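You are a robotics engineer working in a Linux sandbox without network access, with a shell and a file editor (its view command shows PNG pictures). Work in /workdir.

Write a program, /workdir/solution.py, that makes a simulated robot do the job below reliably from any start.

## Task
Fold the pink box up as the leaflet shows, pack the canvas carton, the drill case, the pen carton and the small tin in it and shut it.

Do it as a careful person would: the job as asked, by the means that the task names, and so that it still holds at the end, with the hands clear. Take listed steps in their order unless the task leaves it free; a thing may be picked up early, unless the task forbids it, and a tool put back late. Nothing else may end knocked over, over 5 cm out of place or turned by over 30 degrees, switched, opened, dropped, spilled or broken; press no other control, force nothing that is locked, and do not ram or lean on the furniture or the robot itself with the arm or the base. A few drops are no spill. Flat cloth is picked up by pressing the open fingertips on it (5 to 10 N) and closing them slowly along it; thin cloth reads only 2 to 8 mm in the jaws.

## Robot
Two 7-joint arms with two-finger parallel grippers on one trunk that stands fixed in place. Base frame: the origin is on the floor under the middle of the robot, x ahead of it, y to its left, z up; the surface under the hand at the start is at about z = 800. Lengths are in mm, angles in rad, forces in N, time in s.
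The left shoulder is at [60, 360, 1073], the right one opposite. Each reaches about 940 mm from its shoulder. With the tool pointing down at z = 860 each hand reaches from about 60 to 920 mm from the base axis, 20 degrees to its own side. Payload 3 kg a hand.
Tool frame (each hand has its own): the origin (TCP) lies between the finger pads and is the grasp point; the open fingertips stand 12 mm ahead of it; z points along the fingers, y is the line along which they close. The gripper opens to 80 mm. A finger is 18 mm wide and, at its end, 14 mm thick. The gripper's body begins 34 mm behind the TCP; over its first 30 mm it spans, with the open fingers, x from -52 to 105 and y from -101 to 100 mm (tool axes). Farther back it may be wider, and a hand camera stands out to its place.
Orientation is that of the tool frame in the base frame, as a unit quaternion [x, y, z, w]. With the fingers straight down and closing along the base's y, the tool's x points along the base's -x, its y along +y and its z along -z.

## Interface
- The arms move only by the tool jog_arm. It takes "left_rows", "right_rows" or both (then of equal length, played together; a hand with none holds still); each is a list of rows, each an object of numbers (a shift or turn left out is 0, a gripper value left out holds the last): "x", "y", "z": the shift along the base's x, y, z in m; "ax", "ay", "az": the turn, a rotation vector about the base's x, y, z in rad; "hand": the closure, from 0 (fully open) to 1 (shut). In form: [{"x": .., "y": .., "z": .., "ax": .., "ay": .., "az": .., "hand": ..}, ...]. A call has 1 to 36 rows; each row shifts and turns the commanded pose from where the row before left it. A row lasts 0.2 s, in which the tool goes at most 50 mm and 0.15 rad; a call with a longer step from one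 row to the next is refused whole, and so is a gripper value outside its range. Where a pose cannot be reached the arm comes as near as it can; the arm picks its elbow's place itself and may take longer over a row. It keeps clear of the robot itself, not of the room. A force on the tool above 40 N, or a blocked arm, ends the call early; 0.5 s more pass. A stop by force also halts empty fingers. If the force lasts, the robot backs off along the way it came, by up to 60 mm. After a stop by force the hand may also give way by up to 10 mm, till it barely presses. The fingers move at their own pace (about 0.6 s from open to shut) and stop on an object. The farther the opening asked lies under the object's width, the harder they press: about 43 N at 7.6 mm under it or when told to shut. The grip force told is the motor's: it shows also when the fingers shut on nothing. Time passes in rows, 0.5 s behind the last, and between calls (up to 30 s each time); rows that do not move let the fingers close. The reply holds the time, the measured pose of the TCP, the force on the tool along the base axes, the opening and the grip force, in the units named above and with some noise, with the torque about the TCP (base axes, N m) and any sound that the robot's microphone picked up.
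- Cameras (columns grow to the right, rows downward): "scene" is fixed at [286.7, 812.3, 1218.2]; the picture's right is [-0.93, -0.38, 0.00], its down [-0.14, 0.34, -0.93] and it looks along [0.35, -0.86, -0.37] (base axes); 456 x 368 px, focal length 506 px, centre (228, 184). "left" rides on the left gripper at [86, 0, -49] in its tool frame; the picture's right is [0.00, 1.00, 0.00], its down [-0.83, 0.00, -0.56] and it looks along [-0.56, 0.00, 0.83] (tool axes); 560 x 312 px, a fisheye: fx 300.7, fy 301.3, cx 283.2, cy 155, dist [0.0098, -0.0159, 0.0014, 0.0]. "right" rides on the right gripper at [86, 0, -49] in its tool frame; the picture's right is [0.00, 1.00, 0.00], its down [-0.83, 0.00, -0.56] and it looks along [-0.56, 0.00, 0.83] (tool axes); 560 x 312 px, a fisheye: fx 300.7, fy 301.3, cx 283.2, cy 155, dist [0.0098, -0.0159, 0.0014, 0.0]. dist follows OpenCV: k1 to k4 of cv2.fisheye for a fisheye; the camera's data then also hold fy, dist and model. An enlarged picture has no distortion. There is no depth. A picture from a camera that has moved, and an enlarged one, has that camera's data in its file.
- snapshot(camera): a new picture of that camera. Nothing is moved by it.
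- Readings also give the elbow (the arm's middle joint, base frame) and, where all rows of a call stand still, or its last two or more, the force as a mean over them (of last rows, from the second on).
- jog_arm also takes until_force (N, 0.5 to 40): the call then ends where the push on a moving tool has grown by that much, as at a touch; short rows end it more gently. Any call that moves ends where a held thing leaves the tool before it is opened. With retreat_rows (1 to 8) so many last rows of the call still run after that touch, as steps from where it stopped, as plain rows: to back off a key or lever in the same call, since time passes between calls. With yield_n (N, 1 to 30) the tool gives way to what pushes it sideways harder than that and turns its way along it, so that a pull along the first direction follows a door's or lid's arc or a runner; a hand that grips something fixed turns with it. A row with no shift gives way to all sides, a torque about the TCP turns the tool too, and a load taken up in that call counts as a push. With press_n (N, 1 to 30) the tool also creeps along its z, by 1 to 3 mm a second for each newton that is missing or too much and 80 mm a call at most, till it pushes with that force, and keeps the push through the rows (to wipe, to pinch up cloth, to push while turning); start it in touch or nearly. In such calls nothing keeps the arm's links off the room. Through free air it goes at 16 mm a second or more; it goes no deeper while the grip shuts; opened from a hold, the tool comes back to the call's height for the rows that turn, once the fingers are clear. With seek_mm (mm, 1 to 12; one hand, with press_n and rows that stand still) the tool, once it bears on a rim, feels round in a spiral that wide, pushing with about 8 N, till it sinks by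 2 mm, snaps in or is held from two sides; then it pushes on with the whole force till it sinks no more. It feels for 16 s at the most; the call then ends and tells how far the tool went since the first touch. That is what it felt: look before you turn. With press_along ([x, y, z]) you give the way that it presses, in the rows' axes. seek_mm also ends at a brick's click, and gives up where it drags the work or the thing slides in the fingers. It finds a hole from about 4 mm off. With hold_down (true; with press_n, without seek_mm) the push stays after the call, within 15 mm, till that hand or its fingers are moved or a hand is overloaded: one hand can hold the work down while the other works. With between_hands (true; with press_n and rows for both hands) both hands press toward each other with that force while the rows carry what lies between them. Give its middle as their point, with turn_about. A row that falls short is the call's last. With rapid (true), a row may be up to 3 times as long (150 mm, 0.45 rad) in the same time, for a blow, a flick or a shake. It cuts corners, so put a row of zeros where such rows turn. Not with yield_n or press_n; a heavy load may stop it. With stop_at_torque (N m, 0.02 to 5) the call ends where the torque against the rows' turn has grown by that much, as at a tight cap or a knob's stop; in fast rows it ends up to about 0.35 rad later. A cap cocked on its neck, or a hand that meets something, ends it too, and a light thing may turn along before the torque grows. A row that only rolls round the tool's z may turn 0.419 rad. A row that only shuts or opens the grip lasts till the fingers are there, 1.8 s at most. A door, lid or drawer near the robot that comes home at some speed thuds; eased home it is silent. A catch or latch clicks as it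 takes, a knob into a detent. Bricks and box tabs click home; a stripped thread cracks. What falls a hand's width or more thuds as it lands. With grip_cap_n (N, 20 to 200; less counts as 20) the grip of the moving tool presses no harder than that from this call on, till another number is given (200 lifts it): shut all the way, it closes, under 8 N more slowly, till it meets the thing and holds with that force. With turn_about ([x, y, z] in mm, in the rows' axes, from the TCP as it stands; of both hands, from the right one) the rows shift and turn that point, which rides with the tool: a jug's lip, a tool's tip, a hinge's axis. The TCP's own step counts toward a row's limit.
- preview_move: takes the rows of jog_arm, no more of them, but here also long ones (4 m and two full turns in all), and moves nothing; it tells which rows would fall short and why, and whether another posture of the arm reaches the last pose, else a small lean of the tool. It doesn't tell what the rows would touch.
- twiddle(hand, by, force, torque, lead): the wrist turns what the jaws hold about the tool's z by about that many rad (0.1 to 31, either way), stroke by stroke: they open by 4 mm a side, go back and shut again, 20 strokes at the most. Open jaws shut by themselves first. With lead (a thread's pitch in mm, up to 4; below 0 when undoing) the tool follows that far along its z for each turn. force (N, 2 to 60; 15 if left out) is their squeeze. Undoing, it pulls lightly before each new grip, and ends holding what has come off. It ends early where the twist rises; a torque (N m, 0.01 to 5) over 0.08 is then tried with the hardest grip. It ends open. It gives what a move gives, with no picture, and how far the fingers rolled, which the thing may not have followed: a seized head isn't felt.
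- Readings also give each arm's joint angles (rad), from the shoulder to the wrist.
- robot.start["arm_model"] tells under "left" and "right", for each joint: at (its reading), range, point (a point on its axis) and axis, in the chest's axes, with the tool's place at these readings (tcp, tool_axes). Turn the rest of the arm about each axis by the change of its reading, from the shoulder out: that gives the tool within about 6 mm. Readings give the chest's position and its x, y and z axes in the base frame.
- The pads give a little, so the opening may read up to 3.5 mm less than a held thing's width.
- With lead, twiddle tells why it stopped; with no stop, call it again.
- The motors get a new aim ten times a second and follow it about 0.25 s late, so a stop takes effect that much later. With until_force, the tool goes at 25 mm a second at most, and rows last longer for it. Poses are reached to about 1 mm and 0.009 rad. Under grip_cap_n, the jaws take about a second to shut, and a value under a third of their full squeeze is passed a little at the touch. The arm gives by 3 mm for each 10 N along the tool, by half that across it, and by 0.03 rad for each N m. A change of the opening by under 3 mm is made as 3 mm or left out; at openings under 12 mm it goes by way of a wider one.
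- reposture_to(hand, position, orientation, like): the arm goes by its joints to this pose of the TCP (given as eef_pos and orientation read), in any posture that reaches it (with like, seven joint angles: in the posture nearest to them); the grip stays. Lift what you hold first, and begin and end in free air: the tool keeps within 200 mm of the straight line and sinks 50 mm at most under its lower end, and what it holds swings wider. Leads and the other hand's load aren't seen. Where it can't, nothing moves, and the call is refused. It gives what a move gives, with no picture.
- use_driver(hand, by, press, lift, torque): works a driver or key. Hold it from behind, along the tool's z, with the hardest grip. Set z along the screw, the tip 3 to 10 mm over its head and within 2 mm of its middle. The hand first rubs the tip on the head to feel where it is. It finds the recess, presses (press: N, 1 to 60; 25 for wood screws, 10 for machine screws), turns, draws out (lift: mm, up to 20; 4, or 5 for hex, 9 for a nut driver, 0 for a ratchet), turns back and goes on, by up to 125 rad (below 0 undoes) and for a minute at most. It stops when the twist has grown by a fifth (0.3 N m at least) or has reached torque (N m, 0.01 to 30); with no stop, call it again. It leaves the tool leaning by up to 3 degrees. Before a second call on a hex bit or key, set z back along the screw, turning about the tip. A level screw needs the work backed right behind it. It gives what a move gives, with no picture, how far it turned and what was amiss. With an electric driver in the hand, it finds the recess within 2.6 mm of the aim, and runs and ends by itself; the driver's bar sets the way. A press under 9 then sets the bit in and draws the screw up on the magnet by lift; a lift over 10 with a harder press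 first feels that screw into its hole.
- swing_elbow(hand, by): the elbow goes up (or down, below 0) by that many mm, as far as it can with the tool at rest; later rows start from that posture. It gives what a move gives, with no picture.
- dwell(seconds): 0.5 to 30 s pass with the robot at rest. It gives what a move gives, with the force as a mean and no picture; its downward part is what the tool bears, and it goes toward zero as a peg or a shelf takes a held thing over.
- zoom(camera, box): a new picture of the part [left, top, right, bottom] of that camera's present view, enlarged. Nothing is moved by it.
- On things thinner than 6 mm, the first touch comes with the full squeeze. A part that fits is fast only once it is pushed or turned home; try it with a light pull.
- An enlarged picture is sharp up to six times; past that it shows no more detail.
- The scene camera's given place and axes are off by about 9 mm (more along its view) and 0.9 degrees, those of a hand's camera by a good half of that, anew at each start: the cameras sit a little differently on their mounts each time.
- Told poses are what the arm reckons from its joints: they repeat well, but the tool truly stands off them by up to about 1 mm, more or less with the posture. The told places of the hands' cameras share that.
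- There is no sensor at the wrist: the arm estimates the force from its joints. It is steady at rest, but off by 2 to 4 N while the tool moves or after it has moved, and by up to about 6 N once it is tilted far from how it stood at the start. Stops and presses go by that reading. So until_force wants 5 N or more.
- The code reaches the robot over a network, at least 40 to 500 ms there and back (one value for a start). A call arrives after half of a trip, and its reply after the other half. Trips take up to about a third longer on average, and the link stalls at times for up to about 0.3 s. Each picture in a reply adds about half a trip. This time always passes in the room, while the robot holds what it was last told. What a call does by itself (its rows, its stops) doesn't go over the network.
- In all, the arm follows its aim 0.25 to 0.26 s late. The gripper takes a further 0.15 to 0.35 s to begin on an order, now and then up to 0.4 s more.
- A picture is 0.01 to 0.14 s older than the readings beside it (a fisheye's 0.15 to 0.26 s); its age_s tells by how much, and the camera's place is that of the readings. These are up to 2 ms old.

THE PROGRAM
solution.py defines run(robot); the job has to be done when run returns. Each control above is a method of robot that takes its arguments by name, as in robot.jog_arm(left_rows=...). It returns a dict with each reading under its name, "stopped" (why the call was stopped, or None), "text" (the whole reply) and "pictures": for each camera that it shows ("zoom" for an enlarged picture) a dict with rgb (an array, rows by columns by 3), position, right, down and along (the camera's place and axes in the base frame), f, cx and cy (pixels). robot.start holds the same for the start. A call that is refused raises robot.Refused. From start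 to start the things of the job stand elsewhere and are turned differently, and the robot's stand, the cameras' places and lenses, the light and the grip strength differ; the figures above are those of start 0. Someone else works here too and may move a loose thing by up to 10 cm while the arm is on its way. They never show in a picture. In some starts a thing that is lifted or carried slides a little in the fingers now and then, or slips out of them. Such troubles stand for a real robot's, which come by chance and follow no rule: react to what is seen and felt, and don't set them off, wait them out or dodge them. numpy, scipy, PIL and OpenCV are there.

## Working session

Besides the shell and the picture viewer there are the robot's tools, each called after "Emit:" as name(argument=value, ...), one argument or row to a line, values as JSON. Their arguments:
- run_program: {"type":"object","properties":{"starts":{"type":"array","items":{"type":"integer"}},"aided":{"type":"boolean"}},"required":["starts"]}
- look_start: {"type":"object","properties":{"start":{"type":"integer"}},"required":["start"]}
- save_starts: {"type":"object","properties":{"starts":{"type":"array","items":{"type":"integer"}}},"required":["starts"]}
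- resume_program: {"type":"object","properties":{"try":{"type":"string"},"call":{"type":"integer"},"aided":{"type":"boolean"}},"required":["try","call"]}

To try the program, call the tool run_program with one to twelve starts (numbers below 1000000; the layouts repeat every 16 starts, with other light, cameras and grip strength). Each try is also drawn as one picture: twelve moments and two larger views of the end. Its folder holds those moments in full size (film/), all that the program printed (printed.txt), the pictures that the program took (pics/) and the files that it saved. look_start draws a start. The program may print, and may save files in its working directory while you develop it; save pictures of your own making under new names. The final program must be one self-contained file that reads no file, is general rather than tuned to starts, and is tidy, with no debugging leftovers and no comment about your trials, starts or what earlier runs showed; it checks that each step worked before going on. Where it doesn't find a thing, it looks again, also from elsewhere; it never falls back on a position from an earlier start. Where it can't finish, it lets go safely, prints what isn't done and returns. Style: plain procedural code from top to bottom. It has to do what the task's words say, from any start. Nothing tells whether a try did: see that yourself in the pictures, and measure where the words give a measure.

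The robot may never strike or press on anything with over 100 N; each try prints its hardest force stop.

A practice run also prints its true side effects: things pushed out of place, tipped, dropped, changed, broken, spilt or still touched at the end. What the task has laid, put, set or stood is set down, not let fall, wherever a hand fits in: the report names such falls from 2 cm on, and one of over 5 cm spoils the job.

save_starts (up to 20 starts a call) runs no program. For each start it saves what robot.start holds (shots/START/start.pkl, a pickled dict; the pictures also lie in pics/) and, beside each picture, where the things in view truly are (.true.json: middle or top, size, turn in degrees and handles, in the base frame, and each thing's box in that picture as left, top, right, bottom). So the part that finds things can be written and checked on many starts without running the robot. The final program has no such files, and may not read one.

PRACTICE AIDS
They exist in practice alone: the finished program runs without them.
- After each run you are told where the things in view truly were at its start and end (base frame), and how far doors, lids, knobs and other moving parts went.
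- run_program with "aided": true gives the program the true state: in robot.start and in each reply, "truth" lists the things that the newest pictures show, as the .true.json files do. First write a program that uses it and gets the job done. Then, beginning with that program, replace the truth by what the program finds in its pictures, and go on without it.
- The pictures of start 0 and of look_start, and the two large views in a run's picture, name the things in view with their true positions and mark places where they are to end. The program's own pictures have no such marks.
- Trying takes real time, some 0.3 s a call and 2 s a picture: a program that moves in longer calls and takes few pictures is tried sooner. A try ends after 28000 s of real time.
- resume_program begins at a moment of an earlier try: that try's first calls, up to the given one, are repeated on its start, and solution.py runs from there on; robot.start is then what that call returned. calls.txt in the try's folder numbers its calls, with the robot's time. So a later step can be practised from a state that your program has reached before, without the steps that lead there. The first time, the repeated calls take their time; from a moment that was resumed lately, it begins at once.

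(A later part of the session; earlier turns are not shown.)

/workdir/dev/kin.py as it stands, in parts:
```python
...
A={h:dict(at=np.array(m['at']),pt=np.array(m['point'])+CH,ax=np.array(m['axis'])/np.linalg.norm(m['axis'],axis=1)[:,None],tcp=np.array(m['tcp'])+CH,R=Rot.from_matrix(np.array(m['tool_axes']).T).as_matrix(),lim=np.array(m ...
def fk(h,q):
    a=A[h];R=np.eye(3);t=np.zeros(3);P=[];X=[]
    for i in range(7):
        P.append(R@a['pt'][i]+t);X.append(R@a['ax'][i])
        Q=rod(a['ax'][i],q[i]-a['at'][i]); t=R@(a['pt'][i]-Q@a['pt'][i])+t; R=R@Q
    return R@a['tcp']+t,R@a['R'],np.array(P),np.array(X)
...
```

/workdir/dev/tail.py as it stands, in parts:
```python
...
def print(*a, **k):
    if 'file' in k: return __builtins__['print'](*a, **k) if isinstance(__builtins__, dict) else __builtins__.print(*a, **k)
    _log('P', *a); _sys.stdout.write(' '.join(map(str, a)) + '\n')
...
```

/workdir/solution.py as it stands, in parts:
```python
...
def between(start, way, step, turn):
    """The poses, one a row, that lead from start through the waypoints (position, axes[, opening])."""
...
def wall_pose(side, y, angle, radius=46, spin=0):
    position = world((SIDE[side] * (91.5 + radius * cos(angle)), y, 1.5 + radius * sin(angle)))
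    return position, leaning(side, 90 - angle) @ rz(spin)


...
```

```bash
cd /workdir && cut -c1-330 runs/056_start8/log.txt | head -70
```

```text
== 5 exp call 199
# 200 travel<park  l [533.3 511.8 300.2] F [0.4 0.5 1.7] w 80.0 J [-0.24 -0.64 -0.02 2.60 -0.01 1.19 -0.26]
# 201 travel<look_at  r [-30.2  -7.8 309.8] F [-0.1  0.5  1.4] w 79.8 J [-0.14 -0.00 0.25 1.93 0.03 1.47 0.11]
@ 202 r box 568.9,-269.6,59.7 cov 0.98 err -0.1,-1.6,-0.3 FW=50(51) iw=14(13) lw=66(65) lfe=90(85) rw=66(65)
# 203 travel<park  l [536.5 508.8 301.1] F [-0.9  1.1  1.8] w 80.0 J [-0.24 -0.64 -0.02 2.60 -0.01 1.18 -0.24]
# 204 travel<look_at  r [-30.1  -7.6 310.1] F [-0.4  0.9  1.5] w 79.8 J [-0.14 0.00 0.25 1.93 0.03 1.47 0.11]
@ 205 r box 568.6,-269.4,59.8 cov 0.97 err -0.4,-1.4,-0.2 lfe=90(85)
# 206 travel<park  r [-254.   -22.4  301.1] F [-0.6 -0.2  0.7] w 79.8 J [-0.31 -0.40 -0.03 2.41 -0.01 1.13 -0.33]
# 207 travel<approach  r [-125.4  -55.1  129.9] F [0.7 0.2 1.3] w 49.8 J [0.13 0.04 -0.28 2.46 0.73 0.61 -3.37]
# 208 hold_wall<roll_front  r [-108.   -55.3   38.5] F [1.3 0.  0.9] w 49.8 J [0.11 0.29 -0.18 2.39 1.04 0.49 -3.62]
# 209 hold_wall<roll_front  r [-107.6  -54.9   38.8] F [0.7 1.6 1.9] w 2.8 J [0.11 0.29 -0.18 2.40 1.05 0.49 -3.63]
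# 210 roll_front<fold_front  r [-92.3 -55.6  42.3] F [ 0.2  0.  -0.3] w 2.8 J [0.46 0.34 -0.46 2.35 0.30 0.50 -2.85]
# 211 roll_front<fold_front  r [-91.7 -55.8  42.2] F [-4.2 -0.3 16.1] w 2.8 J [0.45 0.34 -0.46 2.35 0.30 0.50 -2.86]
# 212 travel<approach  l [ 99.6 143.1 153.9] F [1.  0.1 0.7] w 80.0 J [0.38 0.47 0.39 1.79 0.31 0.99 -0.30]
# 213 raise_front_again<roll_front  l [ 99.3 122.9  64.1] F [0.  0.3 2. ] w 63.0 J [0.41 0.68 0.37 1.72 0.28 0.87 -0.33]
# 214 raise_front_again<roll_front  l [74.9 48.6 66. ] F [-0.9  7.4  4. ] w 66.4 J [0.45 0.95 0.38 1.25 0.28 1.09 -0.30]
# 215 roll_front<fold_front  l [75.  36.7 65. ] F [-0.7  5.4  3.1] w 69.6 J [0.44 1.02 0.39 1.15 0.29 1.15 -0.31]
# 216 roll_front<fold_front  l [74.6 36.8 60.5] F [1.8 3.3 4.9] w 65.8 J [0.46 1.00 0.37 1.17 0.27 1.11 -0.30]
# 217 roll_front<fold_front  l [73.5 37.1 55.9] F [0.5 4.7 5.2] w 62.9 J [0.50 0.98 0.34 1.20 0.22 1.07 -0.26]
# 218 roll_front<fold_front  l [71.9 36.9 55.7] F [ 0.8  5.6 12.3] w 59.4 J [0.58 0.94 0.26 1.23 0.13 1.03 -0.18]
# 219 roll_front<fold_front  l [69.7 36.6 57.8] F [ 2.9  1.5 16.7] w 56.8 J [0.61 0.99 0.29 1.11 -0.10 1.15 -0.03]
# 220 roll_front<fold_front  l [67.2 39.5 58.7] F [ 5.7 -3.3 21.2] w 56.2 J [0.43 1.12 0.70 1.04 -0.63 1.30 0.22]
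# 221 roll_front<fold_front  l [ 49.9 106.7  42.7] F [ 2.3 -1.4  0.3] w 80.0 J [0.64 0.74 0.28 1.61 -0.25 0.82 2.07]
! 222 roll_front<fold_front  l [49.1 99.6 41.5] F [ 3.7 -2.2  0.9] w 45.5 J [0.64 0.78 0.28 1.54 -0.24 0.89 2.05] left hand out of reach, approached as far as the arm can: row 1 (row 1: the arm would meet the other arm; short by 10.0 mm and 0.052 rad)
P roll the front wall: the arm falls short
# 223 back_off<fold_front  l [49.1 99.5 41.4] F [ 4.  -2.4  0.2] w 45.6 J [0.64 0.78 0.28 1.54 -0.24 0.89 2.05]
! 224 back_off<fold_front  l [ 49.6  99.3 115.3] F [ 1.3 -1.3  1.3] w 45.0 J [0.68 0.66 0.25 1.53 -0.16 1.01 2.00] left hand out of reach, approached as far as the arm can: row 6 (row 6: the arm would meet the other arm; short by 17.0 mm and 0.0 rad)
! 225 park<front_is_locked  l [ 49.6  99.2 115.3] F [ 1.2 -1.3  1.3] w 45.0 J [0.68 0.66 0.25 1.53 -0.16 1.01 2.00] left hand out of reach, approached as far as the arm can: row 1 (row 1: the arm would meet the other arm; short by 42.0 mm and 0.0 rad)
# 226 travel<park  l [537.  506.9 301.4] F [0.4 0.7 0.4] w 80.0 J [0.12 -0.68 -0.33 2.59 -0.22 1.21 -0.06]
# 227 park<front_is_locked  l [536.  507.5 300.5] F [ 0.8 -0.9  1.6] w 80.0 J [-0.25 -0.64 -0.01 2.60 -0.00 1.19 -0.25]
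# 228 release_wall<front_is_locked  r [-90.  -56.7  41.1] F [-0.7  0.8  0.2] w 39.8 J [0.44 0.34 -0.44 2.35 0.31 0.49 -2.86]
# 229 release_wall<front_is_locked  r [-92.2 -54.6 124.6] F [0.5 0.2 1.2] w 39.8 J [0.50 0.13 -0.53 2.35 0.09 0.68 -2.71]
# 230 travel<look_at  r [-31.6  -7.7 303. ] F [-0.4  0.3  0.8] w 79.8 J [0.51 -0.01 -0.40 1.96 0.03 1.44 0.11]
# 231 travel<look_at  r [-30.8  -7.6 308.7] F [1.1 0.  1.6] w 79.8 J [0.51 0.00 -0.40 1.93 0.03 1.47 0.10]
@ 232 r box 570.7,-268.6,59.7 cov 1.00 err -1.3,-1.6,-0.3 FW=52(51) iw=43(45) lw=66(65) lfe=90(85) rw=66(65)
# 233 travel<park  r [-256.6  -20.9  300.8] F [0.9 0.7 1.4] w 79.8 J [0.36 -0.49 -0.62 2.40 -0.30 1.18 -0.09]
# 234 park<roll_front  r [-255.7  -21.1  300.5] F [0.1 1.1 1.8] w 79.8 J [-0.32 -0.40 -0.01 2.41 -0.01 1.13 -0.33]
# 235 travel<approach  r [-125.5  -55.1  129.3] F [0.5 1.2 0.4] w 49.8 J [0.11 0.05 -0.26 2.46 0.74 0.61 -3.37]
# 236 hold_wall<roll_front  r [-106.5  -54.4   38.3] F [ 1.3 -0.1  0.2] w 49.8 J [0.09 0.30 -0.17 2.39 1.05 0.48 -3.62]
# 237 hold_wall<roll_front  r [-106.6  -54.4   38.1] F [ 1.  -0.5  0.1] w 2.8 J [0.09 0.30 -0.16 2.39 1.05 0.48 -3.63]
# 238 roll_front<fold_front  r [-91.2 -54.4  41.7] F [-0.2  0.6  1. ] w 2.8 J [0.45 0.34 -0.45 2.35 0.30 0.50 -2.85]
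# 239 roll_front<fold_front  r [-90.4 -55.   41.9] F [-4.8  0.3 18.8] w 2.8 J [0.45 0.34 -0.44 2.35 0.30 0.50 -2.85]
# 240 travel<approach  l [100.3 123.  154.6] F [1.  1.1 1.5] w 80.0 J [0.37 0.54 0.41 1.70 0.27 1.02 -0.28]
# 241 raise_front_again<roll_front  l [100.1 103.   65.3] F [0.8 0.1 1.8] w 62.0 J [0.40 0.73 0.38 1.62 0.24 0.91 -0.31]
# 242 raise_front_again<roll_front  l [73.7 41.7 56.6] F [1.2 6.7 2.8] w 59.8 J [0.53 0.94 0.31 1.24 0.13 1.04 -0.20]
# 243 roll_front<fold_front  l [73.2 35.8 55.6] F [2.2 5.  8. ] w 59.6 J [0.56 0.95 0.28 1.21 0.10 1.04 -0.17]
# 244 roll_front<fold_front  l [69.8 36.1 58.5] F [ 3.4  1.  15.5] w 57.1 J [0.60 0.99 0.31 1.11 -0.12 1.15 -0.02]
# 245 roll_front<fold_front  l [67.7 37.9 62. ] F [ 7.8 -1.7 25.7] w 56.4 J [0.42 1.13 0.73 1.02 -0.66 1.32 0.21]
# 246 roll_front<fold_front  l [50.4 98.6 60.8] F [ 8.1  1.1 28.8] w 80.0 J [0.63 0.72 0.29 1.62 -0.28 0.79 2.09]
! 247 roll_front<fold_front  l [47.6 91.  62.1] F [ 9.4 -7.5 26.9] w 46.8 J [0.63 0.75 0.30 1.55 -0.27 0.86 2.06] left hand out of reach, approached as far as the arm can: row 1 (row 1: the arm would meet the other arm; short by 11.0 mm and 0.052 rad)
P roll the front wall: the arm falls short
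# 248 back_off<fold_front  l [47.5 91.1 62. ] F [ 9.2 -7.2 27.3] w 46.8 J [0.63 0.75 0.30 1.55 -0.27 0.86 2.06]
! 249 back_off<fold_front  l [ 50.8 101.6 117.4] F [ 1.  -1.1  1.4] w 45.0 J [0.67 0.65 0.25 1.55 -0.17 0.99 2.01] left hand out of reach, approached as far as the arm can: row 5 (row 5: the arm would meet the other arm; short by 17.0 mm and 0.0 rad)
! 250 park<front_is_locked  l [ 50.4 101.5 117.2] F [ 0.8 -1.4  1.2] w 45.0 J [0.67 0.65 0.25 1.55 -0.17 1.00 2.01] left hand out of reach, approached as far as the arm can: row 1 (row 1: the arm would meet the other arm; short by 41.0 mm and 0.0 rad)
# 251 travel<park  l [535.  510.6 300.3] F [-0.7 -0.5  1.3] w 80.0 J [0.09 -0.67 -0.31 2.59 -0.20 1.21 -0.07]
# 252 park<front_is_locked  l [534.2 509.3 300.6] F [-1.5 -0.3  2.1] w 80.0 J [-0.25 -0.64 -0.01 2.60 -0.01 1.19 -0.25]
# 253 release_wall<front_is_locked  r [-90.1 -55.3  40.6] F [-1.  -0.4  1.7] w 39.8 J [0.44 0.34 -0.43 2.35 0.30 0.49 -2.85]
# 254 release_wall<front_is_locked  r [-91.8 -53.9 124.2] F [-0.4  1.3  1.4] w 39.8 J [0.49 0.13 -0.52 2.35 0.09 0.68 -2.70]
# 255 travel<look_at  r [-33.1  -7.9 302.2] F [-0.6  0.5  1. ] w 79.8 J [0.51 0.00 -0.40 1.94 0.03 1.45 0.10]
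# 256 travel<look_at  r [-30.   -7.9 309.7] F [0.4 0.5 0.7] w 79.8 J [0.51 0.01 -0.40 1.93 0.03 1.46 0.10]
@ 257 r box 573.1,-266.6,59.4 cov 0.99 err -0.9,-1.6,0.4 FW=52(51) iw=43(45) lw=66(65) rw=66(65)
# 258 travel<park  r [-258.6  -21.1  300.8] F [-0.6  1.3  2.2] w 79.8 J [0.35 -0.50 -0.61 2.40 -0.30 1.17 -0.09]
# 259 park<roll_front  r [-258.   -22.1  300.8] F [-0.9 -0.2  1.1] w 79.8 J [-0.32 -0.40 -0.01 2.41 -0.01 1.12 -0.33]
# 260 travel<approach  r [-126.7  -55.2  129.4] F [1.1 1.4 0.8] w 49.8 J [0.11 0.05 -0.26 2.46 0.73 0.60 -3.36]
# 261 hold_wall<roll_front  r [-109.2  -54.7   38.4] F [-0.6  1.8  1.4] w 49.8 J [0.09 0.30 -0.16 2.39 1.04 0.48 -3.61]
# 262 hold_wall<roll_front  r [-109.   -54.9   38.9] F [-0.7  1.5  3. ] w 2.8 J [0.09 0.30 -0.16 2.39 1.04 0.48 -3.62]
# 263 roll_front<fold_front  r [-92.9 -54.7  42.7] F [1.3 0.4 4.9] w 2.8 J [0.45 0.34 -0.45 2.35 0.29 0.50 -2.83]
# 264 roll_front<fold_front  r [-92.3 -54.9  42.3] F [-5.   0.4 22.9] w 2.8 J [0.45 0.34 -0.45 2.35 0.29 0.50 -2.83]
# 265 travel<approach  l [ 98.8 123.2 155.4] F [0.1 1.8 2.3] w 80.0 J [0.37 0.54 0.40 1.69 0.28 1.03 -0.29]
# 266 raise_front_again<roll_front  l [ 99.1 102.9  65.6] F [2.4 1.2 3.1] w 62.0 J [0.40 0.74 0.37 1.61 0.24 0.92 -0.33]
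```

```bash
cd /workdir && sed -n '/== 5/,$p' runs/055_start8/log.txt | cut -c1-330 | head -60; cat dev/kin.py
```

```text
== 5 roll the front wall call 151
# 152 release_wall<fold_front  l [109.1   8.5  41.9] F [1.6 0.7 1.2] w 39.8 J [0.50 0.70 0.35 1.84 0.18 0.33 0.62]
# 153 release_wall<fold_front  l [125.5   8.2 128.5] F [0.  0.3 2.7] w 39.8 J [0.45 0.50 0.39 1.91 0.21 0.46 0.63]
# 154 park<fold_front  l [125.2   8.3 198.3] F [ 0.  -0.5  2. ] w 39.8 J [0.43 0.39 0.40 1.88 0.22 0.60 0.66]
# 155 travel<park  l [729.2 102.5 299.1] F [1.3 0.6 0.5] w 79.8 J [-0.15 -0.64 -0.09 2.60 -0.06 1.18 -0.19]
# 156 travel<look_at  r [  2.7   1.  308.8] F [-0.4  0.7  1.7] w 80.0 J [0.15 -0.07 0.02 2.01 0.04 1.45 0.16]
@ 157 r box 536.1,-274.8,92.4 cov 0.97 err -0.9,-0.8,0.4
# 158 travel<approach  r [-125.7  -28.5  128.7] F [ 1.3 -1.3  0.7] w 50.0 J [-0.92 0.21 0.74 2.27 0.35 0.84 -3.61]
# 159 hold_wall<slide_tray  r [-107.7  -30.    38. ] F [-0.4  0.3  0.6] w 50.0 J [-0.90 0.47 0.75 2.30 0.18 0.59 -3.53]
# 160 hold_wall<slide_tray  r [-107.2  -30.5   40.8] F [-1.3  2.8  7.3] w 2.8 J [-0.90 0.47 0.75 2.30 0.19 0.59 -3.54]
# 161 slide_tray<place_tray  r [-108.1  -30.7   41. ] F [0.  0.2 0.4] w 2.8 J [-1.11 0.41 0.98 2.56 0.39 0.20 -3.19]
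# 162 release_wall<slide_tray  r [-108.1  -30.8   41. ] F [0.  0.2 0.6] w 39.8 J [-1.11 0.41 0.98 2.56 0.39 0.20 -3.19]
# 163 release_wall<slide_tray  r [-124.2  -31.   127.4] F [ 0.3 -0.7  0.8] w 39.8 J [-1.57 -0.12 1.44 2.53 0.93 0.65 -3.49]
# 164 travel<look_at  r [-31.   -8.7 309.3] F [ 0.5 -0.4  0.3] w 79.8 J [-1.72 -1.00 1.31 1.86 0.81 1.84 -0.55]
@ 165 r box 566.1,-270.7,59.8 cov 0.79 err -0.9,-1.7,-0.2 rw=51(65)
# 166 travel<approach  r [-127.4  -56.3  129.6] F [-0.2  1.2  1.7] w 49.8 J [-1.95 -0.20 1.78 2.44 0.97 0.74 -3.53]
# 167 hold_wall<roll_front  r [-106.8  -55.5   39.3] F [0.  0.2 1.4] w 49.8 J [-2.85 -0.31 2.77 2.39 1.09 0.54 -3.64]
# 168 hold_wall<roll_front  r [-106.8  -55.4   39.4] F [0.  0.2 1.4] w 2.8 J [-2.85 -0.31 2.77 2.39 1.09 0.54 -3.65]
# 169 roll_front<fold_front  r [-91.8 -55.4  43.1] F [-2.2  0.   6.9] w 2.8 J [-2.28 -0.46 2.30 2.33 0.64 0.58 -3.09]
# 170 roll_front<fold_front  r [-91.4 -55.8  43. ] F [-5.  -0.7 25.7] w 2.8 J [-2.28 -0.46 2.30 2.33 0.64 0.58 -3.09]
# 171 travel<approach  l [105.5 219.4 105.2] F [-0.5 -1.3  3.4] w 79.8 J [0.68 0.25 0.28 2.33 1.25 0.12 -0.91]
# 172 roll_front<fold_front  l [106.2 194.5 -29.7] F [-2.   4.   2.1] w 79.7 J [0.66 0.67 0.28 2.00 1.88 0.06 -1.65]
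# 173 roll_front<fold_front  l [104.6 116.7  74.4] F [-0.2  1.2  3. ] w 79.9 J [0.62 0.53 0.21 1.98 1.10 0.32 -0.95]
# 174 roll_front<fold_front  l [101.4  86.2  74.4] F [-2.6  0.8  2. ] w 79.9 J [0.59 0.68 0.11 1.67 0.80 0.85 -0.68]
# 175 roll_front<fold_front  l [77.2 77.6 75.8] F [0.5 7.1 4.4] w 73.9 J [0.59 0.72 0.14 1.62 0.84 0.86 -0.67]
# 176 roll_front<fold_front  l [76.8 56.1 73.2] F [-2.1  9.4  3.1] w 74.2 J [0.61 0.84 0.11 1.39 0.72 1.05 -0.56]
# 177 roll_front<fold_front  l [76.3 34.3 67.8] F [-0.7  8.2  5.5] w 69.7 J [0.65 0.98 0.06 1.12 0.59 1.22 -0.43]
# 178 roll_front<fold_front  l [75.4 35.6 62.9] F [1.5 4.5 8.2] w 66.0 J [0.67 0.96 0.04 1.15 0.57 1.18 -0.42]
# 179 roll_front<fold_front  l [74.4 36.  58.3] F [3.  5.6 8.1] w 63.1 J [0.71 0.95 0.01 1.18 0.52 1.14 -0.39]
# 180 roll_front<fold_front  l [72.4 36.  55.9] F [-0.4  6.9 11.4] w 59.5 J [0.58 0.94 0.26 1.22 0.13 1.04 -0.19]
# 181 roll_front<fold_front  l [69.7 38.7 51.4] F [1.9 2.3 7.2] w 56.8 J [0.38 1.11 0.70 1.11 -0.51 1.20 0.14]
! 182 roll_front<fold_front  l [69.7 38.7 51.4] F [1.2 3.1 8.4] w 56.8 J [0.38 1.11 0.70 1.11 -0.51 1.20 0.14] left hand out of reach, approached as far as the arm can: row 1 (row 1: the arm would meet the other arm; short by 3.0 mm and 0.087 rad)
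P roll the front wall: the arm falls short
# 183 back_off<fold_front  l [69.7 38.7 51.3] F [1.4 3.  8.2] w 56.8 J [0.38 1.11 0.70 1.11 -0.51 1.20 0.14]
! 184 back_off<fold_front  l [69.6 38.6 52.7] F [ 2.1 -0.4  4. ] w 57.0 J [0.38 1.10 0.70 1.11 -0.51 1.21 0.14] left hand out of reach, approached as far as the arm can: row 1 (row 1: the arm would meet the other arm; short by 16.0 mm and 0.0 rad)
! 185 park<front_is_locked  l [69.6 38.8 52.8] F [ 1.9 -0.5  4.1] w 57.0 J [0.38 1.10 0.70 1.11 -0.51 1.21 0.14] left hand out of reach, approached as far as the arm can: row 1 (row 1: the arm would meet the other arm; short by 37.0 mm and 0.0 rad)
# 186 travel<park  l [539.8 506.2 300. ] F [ 0.4 -2.2  2.4] w 80.0 J [-0.63 -0.68 0.33 2.60 0.21 1.20 -0.46]
# 187 park<front_is_locked  l [539.2 505.3 300.9] F [1.2 0.3 3.2] w 80.0 J [-0.25 -0.64 -0.01 2.60 -0.01 1.18 -0.25]
# 188 release_wall<front_is_locked  r [-90.5 -57.1  41.9] F [-1.2  1.3  0.4] w 39.8 J [-2.29 -0.46 2.31 2.33 0.65 0.57 -3.10]
# 189 release_wall<front_is_locked  r [-91.9 -54.7 123.6] F [-0.1  0.9  0.3] w 39.8 J [-2.04 -0.26 2.01 2.35 0.36 0.71 -2.90]
# 190 travel<look_at  r [-29.   -4.4 300.1] F [-1.3 -0.3 -0.3] w 79.8 J [-1.59 -0.68 1.41 1.93 0.59 1.62 -0.37]
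# 191 travel<look_at  r [-30.8  -7.8 309.3] F [ 1.6  1.5 -0.3] w 79.8 J [-1.62 -0.67 1.42 1.90 0.57 1.66 -0.36]
@ 192 r box 568.1,-268.5,59.4 cov 0.91 err -0.9,-0.5,-0.6 FW=53(51) wt=90(54) iw=90(13) lw=68(65) lfe=90(85) rw=65(65)
P Stopped: could not roll the front wall.  Not done: roll the front wall; fold the lid's wings; fold the lid's flap; set the wings upright; pack the four things; shut the lid.
# 193 back_off<let_go  l [533.4 510.2 300.9] F [0.7 0.1 2.5] w 80.0 J [-0.25 -0.64 -0.01 2.60 -0.01 1.18 -0.25]
# 194 back_off<let_go  l [532.7 511.2 410.3] F [1.  0.  1.2] w 80.0 J [-0.24 -0.66 -0.01 2.33 -0.01 1.46 -0.25]
# 195 travel<park  l [533.7 511.5 300.7] F [-0.9  0.2  1.8] w 80.0 J [-0.24 -0.64 -0.02 2.60 -0.01 1.19 -0.26]
# 196 back_off<let_go  r [-33.6  -7.3 309.3] F [1.6 2.  0.8] w 79.8 J [-1.62 -0.67 1.42 1.90 0.57 1.66 -0.36]
# 197 back_off<let_go  r [-28.  -16.2 418.3] F [1.5 0.4 0.4] w 79.8 J [-1.72 -0.58 1.43 1.58 0.49 1.89 -0.30]
# 198 travel<park  r [-254.5  -24.5  301.1] F [0.2 1.1 0.4] w 79.8 J [-1.44 -0.72 0.93 2.37 0.58 1.30 -0.82]
# 199 park<let_go  r [-254.3  -24.9  300.2] F [0.2 0.6 1.5] w 79.8 J [-0.33 -0.40 -0.01 2.41 -0.01 1.13 -0.33]
== end call 199
import numpy as np,pickle
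from scipy.spatial.transform import Rotation as Rot
from lib0 import *
M=pickle.load(open('/workdir/shots/0/start.pkl','rb'))['arm_model']
CH=np.array([0,0,1073.])
def rod(a,t):
    K=np.array([[0,-a[2],a[1]],[a[2],0,-a[0]],[-a[1],a[0],0]]); return np.eye(3)+np.sin(t)*K+(1-np.cos(t))*K@K
A={h:dict(at=np.array(m['at']),pt=np.array(m['point'])+CH,ax=np.array(m['axis'])/np.linalg.norm(m['axis'],axis=1)[:,None],tcp=np.array(m['tcp'])+CH,R=Rot.from_matrix(np.array(m['tool_axes']).T).as_matrix(),lim=np.array(m['range'])) for h,m in M.items()}
def fk(h,q):
    a=A[h];R=np.eye(3);t=np.zeros(3);P=[];X=[]
    for i in range(7):
        P.append(R@a['pt'][i]+t);X.append(R@a['ax'][i])
        Q=rod(a['ax'][i],q[i]-a['at'][i]); t=R@(a['pt'][i]-Q@a['pt'][i])+t; R=R@Q
    return R@a['tcp']+t,R@a['R'],np.array(P),np.array(X)
def ik(h,p,R,q=None,n=80):
    a=A[h]; q=np.array(a['at'] if q is None else q,float)
    for it in range(n):
        p0,R0,P,X=fk(h,q)
        e=np.r_[(p-p0)/300,Rot.from_matrix(R@R0.T).as_rotvec()]
        if np.linalg.norm(e)<5e-4: break
        J=np.vstack([np.cross(X,p0-P).T/300,X.T])
        for k in range(2):
            d=J.T@np.linalg.solve(J@J.T+1e-3*np.eye(6),e)
            bad=((q<=a['lim'][:,0])&(d<0))|((q>=a['lim'][:,1])&(d>0))
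            if not bad.any():break
            J[:,bad]=0
        q=np.clip(q+d*min(1,0.2/np.abs(d).max()),a['lim'][:,0],a['lim'][:,1])
    return q,np.linalg.norm(e)*300
def margin(h,q):
    l=A[h]['lim'];m=np.minimum(q-l[:,0],l[:,1]-q);return m.min(),int(m.argmin())+1
if __name__=='__main__':
    print(fk('right',[0.045, 0.305, 0.023, 2.475, -0.031, 0.361, -0.005])[0],fk('left',[0.627, 1.309, 0.208, 0.764, -0.23, 0.649, 0.003])[0])
    # tilt limits (deg) in four directions
    for h,pts in (('right',[(x,y) for y in (-100,-300,-550) for x in (450,500,600,700,800,860)]),('left',[(x,y) for y in (-100,-200,-300) for x in (500,600,700)])):
        for x,y in pts:
            out=[]
            for name,f in (('point+x',lambda a:Ry(-a)),('-x',Ry),('+y',Rx),('-y',lambda a:Rx(-a))):
                q=None;ok=[]
                for a in range(0,91,5):
                    q,e=ik(h,np.array([x,y,830.]),f(a)@DOWN,q,40)
                    if e<2 and fk(h,q)[2][3][2]>1000: ok.append(a)
                out.append(f'{name}:{ok[0]}..{ok[-1]}' if ok else name+':none')
            print(h,x,y,*out)
```

```bash
cd /workdir && cat > dev/meet.py <<'E'
import sys,re,glob,numpy as np
sys.path.insert(0,'/workdir/dev')
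from kin import *
np.set_printoptions(precision=0,suppress=True,linewidth=200)
def segd(a,b,c,d):
    t=np.linspace(0,1,41); P=a+t[:,None]*(b-a); Q=c+t[:,None]*(d-c)
    return np.linalg.norm(P[:,None]-Q[None],axis=2).min()
def pts(h,q):
    p,R,P,X=fk(h,q); return P,p,R
def links(h,q):
    P,p,R=pts(h,q)
    return {'up':(P[1],P[3]),'fore':(P[3],P[5]),'wr':(P[5],P[6]),'hand':(P[6],p-40*R[:,2])}
if __name__=='__main__':
  print(A['left']['pt'],A['left']['tcp'],A['left']['ax'],A['left']['lim'])
  for f in sorted(sum([glob.glob(f'/workdir/runs/{g}*/log.txt') for g in sys.argv[1:]],[])):
    J={}; out=[]
    for l in open(f):
        ms=re.findall(r' ([lr]) \[[^]]*\] F \[[^]]*\] w \S+ J \[([^]]*)\]',l)
        for h,j in ms: J[{'l':'left','r':'right'}[h]]=np.array(j.split(),float)
        if ms and len(J)==2 and ('roll_front' in l or 'press_tabs' in l) and ms[0][0]=='l':
            L,R=links('left',J['left']),links('right',J['right'])
            d=sorted((segd(*L[a],*R[b]),a,b) for a in L for b in R)[:4]
            out.append((d[0][0],l.split()[1],'MEET' if 'meet' in l else '',[(round(x),a,b) for x,a,b in d],J['right'].round(2).tolist()))
    out.sort(key=lambda o:o[0]); print(f)
    for o in out[:2]+[o for o in out[2:] if o[2]]: print('  ',*o[1:])
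E
python dev/meet.py 050 055 056 049
```

```text
[[  60.  360. 1073.]
 [  60.  360. 1073.]
 [  31.  366. 1388.]
 [ 110.  342. 1395.]
 [ 460.  239. 1250.]
 [ 460.  239. 1250.]
 [ 544.  215. 1143.]] [ 544.  215. 1043.] [[ 0.  0. -1.]
 [ 0.  1.  0.]
 [ 0. -0. -1.]
 [ 0.  1.  0.]
 [-1.  0.  1.]
 [ 0.  1.  0.]
 [ 0. -0.  1.]] [[-3.  3.]
 [-2.  2.]
 [-3.  3.]
 [ 0.  3.]
 [-3.  3.]
 [-1.  3.]
 [-4.  2.]]
/workdir/runs/049_start10/log.txt
/workdir/runs/050_start1/log.txt
   167  [(177, 'hand', 'hand'), (177, 'hand', 'wr'), (177, 'wr', 'hand'), (177, 'wr', 'wr')] [2.3, -0.27, -2.4, 2.53, -0.46, 0.44, -2.3]
   172  [(181, 'hand', 'hand'), (181, 'wr', 'hand'), (181, 'hand', 'wr'), (181, 'wr', 'wr')] [2.3, -0.27, -2.4, 2.53, -0.46, 0.44, -2.3]
/workdir/runs/050_start4/log.txt
   165  [(176, 'hand', 'wr'), (176, 'wr', 'wr'), (176, 'hand', 'hand'), (176, 'wr', 'hand')] [-0.06, 0.41, 0.04, 2.18, -0.02, 0.55, -2.63]
   167  [(177, 'hand', 'wr'), (177, 'wr', 'wr'), (178, 'hand', 'hand'), (178, 'wr', 'hand')] [-0.06, 0.41, 0.04, 2.18, -0.02, 0.55, -2.63]
/workdir/runs/050_start5/log.txt
   190  [(176, 'hand', 'hand'), (176, 'hand', 'wr'), (176, 'wr', 'hand'), (176, 'wr', 'wr')] [1.85, -0.54, -2.02, 2.46, -0.91, 0.63, -2.05]
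   192  [(183, 'hand', 'hand'), (183, 'wr', 'hand'), (183, 'hand', 'wr'), (183, 'wr', 'wr')] [1.85, -0.54, -2.02, 2.46, -0.91, 0.63, -2.05]
/workdir/runs/050_start9/log.txt
   172  [(176, 'hand', 'hand'), (176, 'hand', 'wr'), (176, 'wr', 'hand'), (176, 'wr', 'wr')] [-0.46, 0.32, 0.4, 2.37, -0.27, 0.49, -2.45]
   175  [(179, 'hand', 'hand'), (179, 'wr', 'hand'), (180, 'hand', 'wr'), (180, 'wr', 'wr')] [-0.46, 0.32, 0.4, 2.37, -0.27, 0.49, -2.45]
/workdir/runs/055_start0/log.txt
   155  [(180, 'hand', 'hand'), (180, 'hand', 'wr'), (180, 'wr', 'hand'), (180, 'wr', 'wr')] [-0.42, 0.32, 0.36, 2.36, -0.25, 0.49, -2.46]
   158  [(180, 'hand', 'hand'), (180, 'wr', 'hand'), (180, 'hand', 'wr'), (180, 'wr', 'wr')] [-0.42, 0.32, 0.36, 2.36, -0.25, 0.49, -2.46]
/workdir/runs/055_start2/log.txt
   168  [(176, 'hand', 'hand'), (176, 'hand', 'wr'), (176, 'wr', 'hand'), (176, 'wr', 'wr')] [2.27, -0.29, -2.37, 2.52, -0.46, 0.46, -2.31]
   171  [(181, 'hand', 'hand'), (181, 'wr', 'hand'), (181, 'hand', 'wr'), (181, 'wr', 'wr')] [2.27, -0.29, -2.37, 2.52, -0.46, 0.46, -2.31]
/workdir/runs/055_start3/log.txt
   147  [(177, 'hand', 'hand'), (177, 'hand', 'wr'), (177, 'wr', 'hand'), (177, 'wr', 'wr')] [2.17, -0.32, -2.28, 2.51, -0.55, 0.48, -2.25]
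   150  [(179, 'hand', 'hand'), (179, 'wr', 'hand'), (180, 'hand', 'wr'), (180, 'wr', 'wr')] [2.17, -0.32, -2.28, 2.51, -0.55, 0.48, -2.25]
/workdir/runs/055_start6/log.txt
   168  [(178, 'hand', 'hand'), (178, 'hand', 'wr'), (178, 'wr', 'hand'), (178, 'wr', 'wr')] [2.11, -0.34, -2.27, 2.5, -0.6, 0.49, -2.26]
   171  [(181, 'hand', 'hand'), (181, 'wr', 'hand'), (181, 'hand', 'wr'), (181, 'wr', 'wr')] [2.11, -0.34, -2.27, 2.5, -0.6, 0.49, -2.26]
/workdir/runs/055_start7/log.txt
   154  [(181, 'hand', 'hand'), (181, 'hand', 'wr'), (181, 'wr', 'hand'), (181, 'wr', 'wr')] [2.3, -0.28, -2.4, 2.51, -0.44, 0.46, -2.33]
   156  [(182, 'hand', 'hand'), (182, 'wr', 'hand'), (182, 'hand', 'wr'), (182, 'wr', 'wr')] [2.3, -0.28, -2.4, 2.51, -0.44, 0.46, -2.33]
/workdir/runs/055_start8/log.txt
   181  [(185, 'hand', 'wr'), (185, 'wr', 'wr'), (189, 'hand', 'hand'), (191, 'wr', 'hand')] [-2.28, -0.46, 2.3, 2.33, 0.64, 0.58, -3.09]
   182 MEET [(185, 'hand', 'wr'), (185, 'wr', 'wr'), (189, 'hand', 'hand'), (191, 'wr', 'hand')] [-2.28, -0.46, 2.3, 2.33, 0.64, 0.58, -3.09]
/workdir/runs/056_start8/log.txt
   245  [(173, 'hand', 'wr'), (173, 'wr', 'wr'), (176, 'hand', 'hand'), (176, 'wr', 'hand')] [0.45, 0.34, -0.44, 2.35, 0.3, 0.5, -2.85]
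   270  [(175, 'hand', 'wr'), (175, 'wr', 'wr'), (179, 'hand', 'hand'), (179, 'wr', 'hand')] [0.45, 0.34, -0.45, 2.35, 0.29, 0.5, -2.83]
   247 MEET [(180, 'hand', 'wr'), (180, 'wr', 'wr'), (189, 'hand', 'fore'), (189, 'wr', 'fore')] [0.45, 0.34, -0.44, 2.35, 0.3, 0.5, -2.85]
   272 MEET [(189, 'hand', 'wr'), (189, 'wr', 'wr'), (199, 'hand', 'fore'), (199, 'wr', 'fore')] [0.45, 0.34, -0.45, 2.35, 0.29, 0.5, -2.83]
   222 MEET [(201, 'hand', 'wr'), (201, 'wr', 'wr'), (212, 'hand', 'hand'), (212, 'wr', 'hand')] [0.45, 0.34, -0.46, 2.35, 0.3, 0.5, -2.86]
```

```bash
cd /workdir && cat > /tmp/a.py <<'E'
import sys
sys.path.insert(0,'/workdir/dev')
from meet import *
for q in ([2.3, -0.27, -2.4, 2.53, -0.46, 0.44, -2.3],[-0.06, 0.41, 0.04, 2.18, -0.02, 0.55, -2.63],[1.85, -0.54, -2.02, 2.46, -0.91, 0.63, -2.05],[-0.46, 0.32, 0.4, 2.37, -0.27, 0.49, -2.45],[-2.28, -0.46, 2.3, 2.33, 0.64, 0.58, -3.09],[0.45, 0.34, -0.46, 2.35, 0.3, 0.5, -2.86]):
    P,p,R=pts('right',q); print(q,'elbow',P[3],'wrist',P[5],'flange',P[6],'tcp',p, 'wrist in tool', (R.T@(P[5]-p)), 'ax6', fk('right',q)[3][5]*100)
for q in ([0.38,1.11,0.70,1.11,-0.51,1.20,0.14],[0.64,0.78,0.28,1.54,-0.24,0.89,2.05]):
    P,p,R=pts('left',q); print(q,'elbow',P[3],'wrist',P[5],'flange',P[6],'tcp',p,R*100)
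E
python /tmp/a.py; grep -A28 "hold_wall<roll_front" runs/055_start0/log.txt | head -40 | cut -c1-200
```

```text
[2.3, -0.27, -2.4, 2.53, -0.46, 0.44, -2.3] elbow [ 197. -429. 1361.] wrist [ 431. -399. 1047.] flange [ 516. -374.  941.] tcp [ 517. -375.  841.] wrist in tool [ -59.   66. -207.] ax6 [-30.  95.  -1.]
[-0.06, 0.41, 0.04, 2.18, -0.02, 0.55, -2.63] elbow [ 261. -369. 1330.] wrist [ 533. -371. 1046.] flange [ 621. -370.  939.] tcp [ 622. -370.  839.] wrist in tool [ -77.   43. -207.] ax6 [  1. 100.   1.]
[1.85, -0.54, -2.02, 2.46, -0.91, 0.63, -2.05] elbow [ 185. -525. 1326.] wrist [ 446. -437. 1046.] flange [ 521. -390.  939.] tcp [ 521. -390.  839.] wrist in tool [ -41.   78. -207.] ax6 [-54.  84.  -1.]
[-0.46, 0.32, 0.4, 2.37, -0.27, 0.49, -2.45] elbow [ 228. -407. 1349.] wrist [ 479. -390. 1048.] flange [ 566. -376.  941.] tcp [ 566. -376.  841.] wrist in tool [ -68.   56. -207.] ax6 [-16.  99.  -0.]
[-2.28, -0.46, 2.3, 2.33, 0.64, 0.58, -3.09] elbow [ 230. -256. 1332.] wrist [ 491. -336. 1049.] flange [ 570. -377.  943.] tcp [ 571. -377.  843.] wrist in tool [ -88.    5. -207.] ax6 [46. 89.  0.]
[0.45, 0.34, -0.46, 2.35, 0.3, 0.5, -2.86] elbow [ 234. -317. 1346.] wrist [ 486. -358. 1048.] flange [ 572. -381.  942.] tcp [ 572. -381.  842.] wrist in tool [ -85.   24. -207.] ax6 [25. 97. -1.]
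[0.38, 1.11, 0.7, 1.11, -0.51, 1.2, 0.14] elbow [ 329.  195. 1157.] wrist [ 556. -109. 1055.] flange [ 585. -186.  944.] tcp [ 568. -190.  846.] [[-65.  74. -17.]
 [ 76.  65.  -3.]
 [  9. -15. -99.]]
[0.64, 0.78, 0.28, 1.54, -0.24, 0.89, 2.05] elbow [ 270.  175. 1242.] wrist [ 469. -104. 1051.] flange [ 513. -176.  941.] tcp [ 510. -175.  841.] [[ -50.  -87.   -3.]
 [ -87.   50.    2.]
 [  -0.    4. -100.]]
# 140 hold_wall<roll_front  r [-108.2  -54.4   37.5] F [-0.5 -0.6  2.8] w 49.8 J [-1.02 0.43 0.87 2.48 0.28 0.24 -3.09]
# 141 hold_wall<roll_front  r [-108.4  -54.5   37.7] F [-0.4 -0.8  2.9] w 2.8 J [-1.02 0.43 0.87 2.49 0.28 0.24 -3.10]
# 142 roll_front<fold_front  r [-93.  -56.   41.4] F [-0.9 -1.5 -0.4] w 2.8 J [-0.42 0.32 0.36 2.36 -0.24 0.49 -2.46]
# 143 roll_front<fold_front  r [-92.  -55.8  41.2] F [-5.4 -1.2 14.4] w 2.8 J [-0.42 0.32 0.36 2.36 -0.25 0.49 -2.46]
# 144 travel<approach  l [104.5 220.1 106.4] F [-0.8  0.3 -1.2] w 79.8 J [0.67 0.25 0.28 2.34 1.22 0.12 -0.88]
# 145 roll_front<fold_front  l [104.3 194.3 -29.5] F [-4.   1.2 -0.9] w 79.7 J [0.66 0.67 0.27 2.00 1.93 0.06 -1.70]
# 146 roll_front<fold_front  l [103.2 117.1  74. ] F [-3.3 -1.1 -0.8] w 79.8 J [0.61 0.52 0.22 1.99 1.09 0.32 -0.94]
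# 147 roll_front<fold_front  l [100.   86.4  74.3] F [-4.4  0.5  0. ] w 79.8 J [0.59 0.67 0.12 1.68 0.79 0.85 -0.67]
# 148 roll_front<fold_front  l [74.6 78.4 75.2] F [-2.2  4.  -1.2] w 73.9 J [0.59 0.71 0.15 1.62 0.82 0.85 -0.65]
# 149 roll_front<fold_front  l [74.7 55.8 74.1] F [-2.8  6.  -0.4] w 74.2 J [0.60 0.84 0.12 1.39 0.70 1.05 -0.54]
# 150 roll_front<fold_front  l [74.2 34.7 67.9] F [-2.8  5.4  3.6] w 69.6 J [0.64 0.98 0.07 1.12 0.58 1.22 -0.42]
# 151 roll_front<fold_front  l [72.9 36.5 62.5] F [0.5 1.5 3.2] w 67.0 J [0.67 0.96 0.05 1.16 0.56 1.18 -0.42]
# 152 roll_front<fold_front  l [72.2 36.5 56.9] F [0.  1.1 2.5] w 64.2 J [0.70 0.95 0.02 1.19 0.51 1.13 -0.39]
# 153 roll_front<fold_front  l [70.3 36.5 53.4] F [-0.1  5.1  4.3] w 59.3 J [0.79 0.93 -0.05 1.22 0.41 1.07 -0.30]
# 154 roll_front<fold_front  l [68.4 38.3 52.4] F [0.9 1.2 8.6] w 56.3 J [0.87 0.97 -0.13 1.13 0.28 1.16 -0.19]
# 155 roll_front<fold_front  l [65.8 41.5 52.9] F [2.1 2.3 9.7] w 56.2 J [0.91 0.99 -0.14 1.08 0.13 1.21 -0.08]
# 156 roll_front<fold_front  l [ 47.6 105.1  46.3] F [ 4.7 -3.2  2.3] w 80.0 J [1.26 0.77 -0.45 1.61 0.41 0.85 1.69]
# 157 roll_front<fold_front  l [48.1 73.9 37.7] F [-0.2 -0.4  5. ] w 45.1 J [0.99 0.93 -0.21 1.24 0.23 1.15 1.79]
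# 158 roll_front<fold_front  l [48.4 72.6 31.8] F [-3.   6.5  4.9] w 26.6 J [0.99 0.94 -0.20 1.23 0.24 1.14 1.78]
# 159 press_tabs_home<roll_front  l [48.9 79.2 32.6] F [-5.3  8.5  8.3] w 11.2 J [1.00 0.91 -0.21 1.30 0.23 1.10 1.78]
# 160 press_tabs_home<roll_front  l [48.9 79.2 32.5] F [-5.5  8.8  7.7] w 10.9 J [1.00 0.91 -0.21 1.29 0.23 1.10 1.78]
# 161 press_tabs_home<roll_front  l [47.5 82.5 32.2] F [ 1.2 -1.8  6. ] w 9.2 J [1.05 0.82 -0.23 1.49 0.22 0.86 1.79]
# 162 press_tabs_home<roll_front  l [47.3 82.9 31.9] F [ 2.7 -5.1  7. ] w 9.5 J [1.07 0.79 -0.24 1.56 0.21 0.76 1.80]
# 163 press_tabs_home<roll_front  l [47.7 82.7 31.4] F [-3.4  1.2  4.3] w 9.4 J [1.04 0.83 -0.22 1.46 0.23 0.90 1.79]
# 164 press_tabs_home<roll_front  l [47.6 83.2 31.6] F [ 0.2 -1.5  0. ] w 13.3 J [1.04 0.83 -0.22 1.47 0.22 0.89 1.79]
# 165 press_tabs_home<roll_front  l [48.5 84.6 28.7] F [ 0.5 -4.2 -0.1] w 13.6 J [1.03 0.84 -0.22 1.44 0.23 0.94 1.79]
# 166 press_tabs_home<roll_front  l [48.5 85.  24.2] F [ 1.1 -1.1  0.5] w 13.4 J [1.03 0.85 -0.21 1.44 0.23 0.93 1.79]
! 167 press_tabs_home<roll_front  l [47.9 84.8 22.4] F [-1.4  0.7  4.9] w 13.4 J [1.03 0.85 -0.21 1.44 0.23 0.92 1.79] heard: click, click
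# 168 press_tabs_home<roll_front  l [48.1 84.1 22.3] F [-1.9  2.3  9.7] w 13.3 J [1.03 0.85 -0.21 1.44 0.23 0.92 1.79]
# 169 press_tabs_home<roll_front  l [48.  83.8 22.1] F [-2.6  3.3 14.9] w 13.3 J [1.03 0.85 -0.21 1.44 0.23 0.92 1.79]
```

```bash
cd /workdir && cat > /tmp/a.py <<'E'
import sys
sys.path.insert(0,'/workdir/dev'); sys.path.insert(0,'/workdir')
from meet import *
import solution as s
np.set_printoptions(precision=2)
print(A['right']['lim'])
S=s.S; S.table=800
def track(q,p0,R0,p1,R1,n=8):
    for p,R in s.between((p0,R0),[(p1,R1)],10,0.05): q,e=ik('right',p,R,q,20)
    return q,e
for like in ([-1.4,0.45,1.2,2.45,-0.3,0.5,-2.7],[-1.3,0.3,1.2,2.45,0.2,0.4,-3.0],[-1.6,0.6,1.4,2.45,-0.7,0.5,-2.2]):
  print(like)
  for x,y in ((508,-270),(565,-270),(618,-270),(600,-310),(508,-310)):
    S.box=dict(x=x,y=y,yaw=60)
    p,R=s.wall_pose('right',-55,66,40,180); h=p-45*R[:,2]+50*s.UP
    q,e=ik('right',h,R,like); o=[q.copy()]
    q,e1=track(q,h,R,p,R); o.append(q.copy()); p2,R2=s.wall_pose('right',-55,90,40,180)
    q,e2=track(q,p,R,p2,R2); print(x,y,*o,q,round(e+e1+e2,1),fk('right',q)[2][3].round())
E
python /tmp/a.py
```

```text
[[-2.86  2.86]
 [-1.73  1.73]
 [-2.86  2.86]
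 [ 0.1   3.04]
 [-2.86  2.86]
 [-0.58  3.12]
 [-3.65  2.08]]
[-1.4, 0.45, 1.2, 2.45, -0.3, 0.5, -2.7]
508 -270 [-2.05  0.5   1.74  2.69 -0.19  0.45 -2.76] [-1.42  0.5   1.13  2.67 -0.18  0.17 -2.81] [-0.84  0.25  0.74  2.55 -0.4   0.44 -2.37] 0.0 [ 193. -425. 1364.]
565 -270 [-1.71  0.48  1.48  2.52 -0.16  0.47 -2.75] [-1.24  0.57  1.    2.49 -0.26  0.25 -2.71] [-0.74  0.38  0.67  2.35 -0.47  0.53 -2.32] 0.0 [ 225. -443. 1342.]
618 -270 [-1.44  0.53  1.26  2.34 -0.21  0.51 -2.7 ] [-1.12  0.67  0.92  2.31 -0.34  0.32 -2.64] [-0.69  0.51  0.64  2.16 -0.52  0.63 -2.29] 0.1 [ 254. -456. 1317.]
600 -310 [-1.57  0.53  1.31  2.36 -0.19  0.55 -2.78] [-1.24  0.66  0.96  2.34 -0.32  0.35 -2.73] [-0.8   0.48  0.67  2.22 -0.53  0.61 -2.36] 0.0 [ 238. -470. 1324.]
508 -310 [-2.08  0.51  1.69  2.65 -0.2   0.51 -2.83] [-1.52  0.53  1.13  2.63 -0.22  0.24 -2.86] [-0.97  0.27  0.78  2.54 -0.44  0.45 -2.43] 0.0 [ 187. -443. 1362.]
[-1.3, 0.3, 1.2, 2.45, 0.2, 0.4, -3.0]
508 -270 [-2.19  0.3   1.97  2.69  0.28  0.46 -3.09] [-1.27  0.37  1.09  2.66  0.38  0.19 -3.22] [-0.57  0.2   0.49  2.56 -0.24  0.41 -2.48] 0.0 [ 194. -399. 1368.]
565 -270 [-1.63  0.23  1.45  2.51  0.36  0.49 -3.12] [-1.1   0.47  0.92  2.49  0.13  0.24 -3.  ] [-0.5   0.33  0.44  2.37 -0.29  0.5  -2.45] 0.0 [ 227. -412. 1349.]
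618 -270 [-1.27  0.35  1.12  2.34  0.17  0.51 -2.97] [-0.98  0.57  0.82  2.32  0.    0.3  -2.88] [-0.47  0.44  0.43  2.17 -0.33  0.58 -2.42] 0.0 [ 257. -422. 1326.]
600 -310 [-1.41  0.33  1.17  2.36  0.19  0.55 -3.06] [-1.1   0.55  0.86  2.35  0.01  0.33 -2.97] [-0.58  0.42  0.46  2.23 -0.34  0.56 -2.49] 0.0 [ 243. -437. 1332.]
508 -310 [-2.21  0.28  1.89  2.64  0.29  0.52 -3.18] [-1.35  0.39  1.07  2.63  0.31  0.25 -3.25] [-0.69  0.21  0.52  2.55 -0.26  0.42 -2.55] 0.0 [ 192. -415. 1367.]
[-1.6, 0.6, 1.4, 2.45, -0.7, 0.5, -2.2]
508 -270 [-1.98  0.76  1.61  2.65 -0.69  0.56 -2.4 ] [-1.56  0.7   1.15  2.61 -0.82  0.28 -2.34] [-1.25  0.45  1.1   2.51 -0.8   0.57 -2.09] 0.1 [ 184. -498. 1342.]
565 -270 [-1.74  0.76  1.47  2.48 -0.66  0.58 -2.39] [-1.41  0.78  1.1   2.44 -0.8   0.36 -2.32] [-1.09  0.57  1.    2.32 -0.82  0.67 -2.08] 0.0 [ 217. -513. 1315.]
618 -270 [-1.54  0.79  1.36  2.31 -0.65  0.62 -2.39] [-1.29  0.86  1.06  2.26 -0.79  0.44 -2.33] [-0.97  0.68  0.94  2.13 -0.83  0.76 -2.1 ] 0.0 [ 248. -518. 1288.]
600 -310 [-1.66  0.81  1.39  2.33 -0.66  0.66 -2.46] [-1.41  0.87  1.09  2.29 -0.79  0.47 -2.4 ] [-1.1   0.66  0.98  2.18 -0.85  0.75 -2.16] 0.0 [ 226. -534. 1293.]
508 -310 [-2.03  0.8   1.59  2.61 -0.69  0.63 -2.49] [-1.67  0.76  1.17  2.58 -0.83  0.37 -2.43] [-1.36  0.48  1.12  2.49 -0.85  0.59 -2.15] 0.0 [ 171. -519. 1336.]
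```

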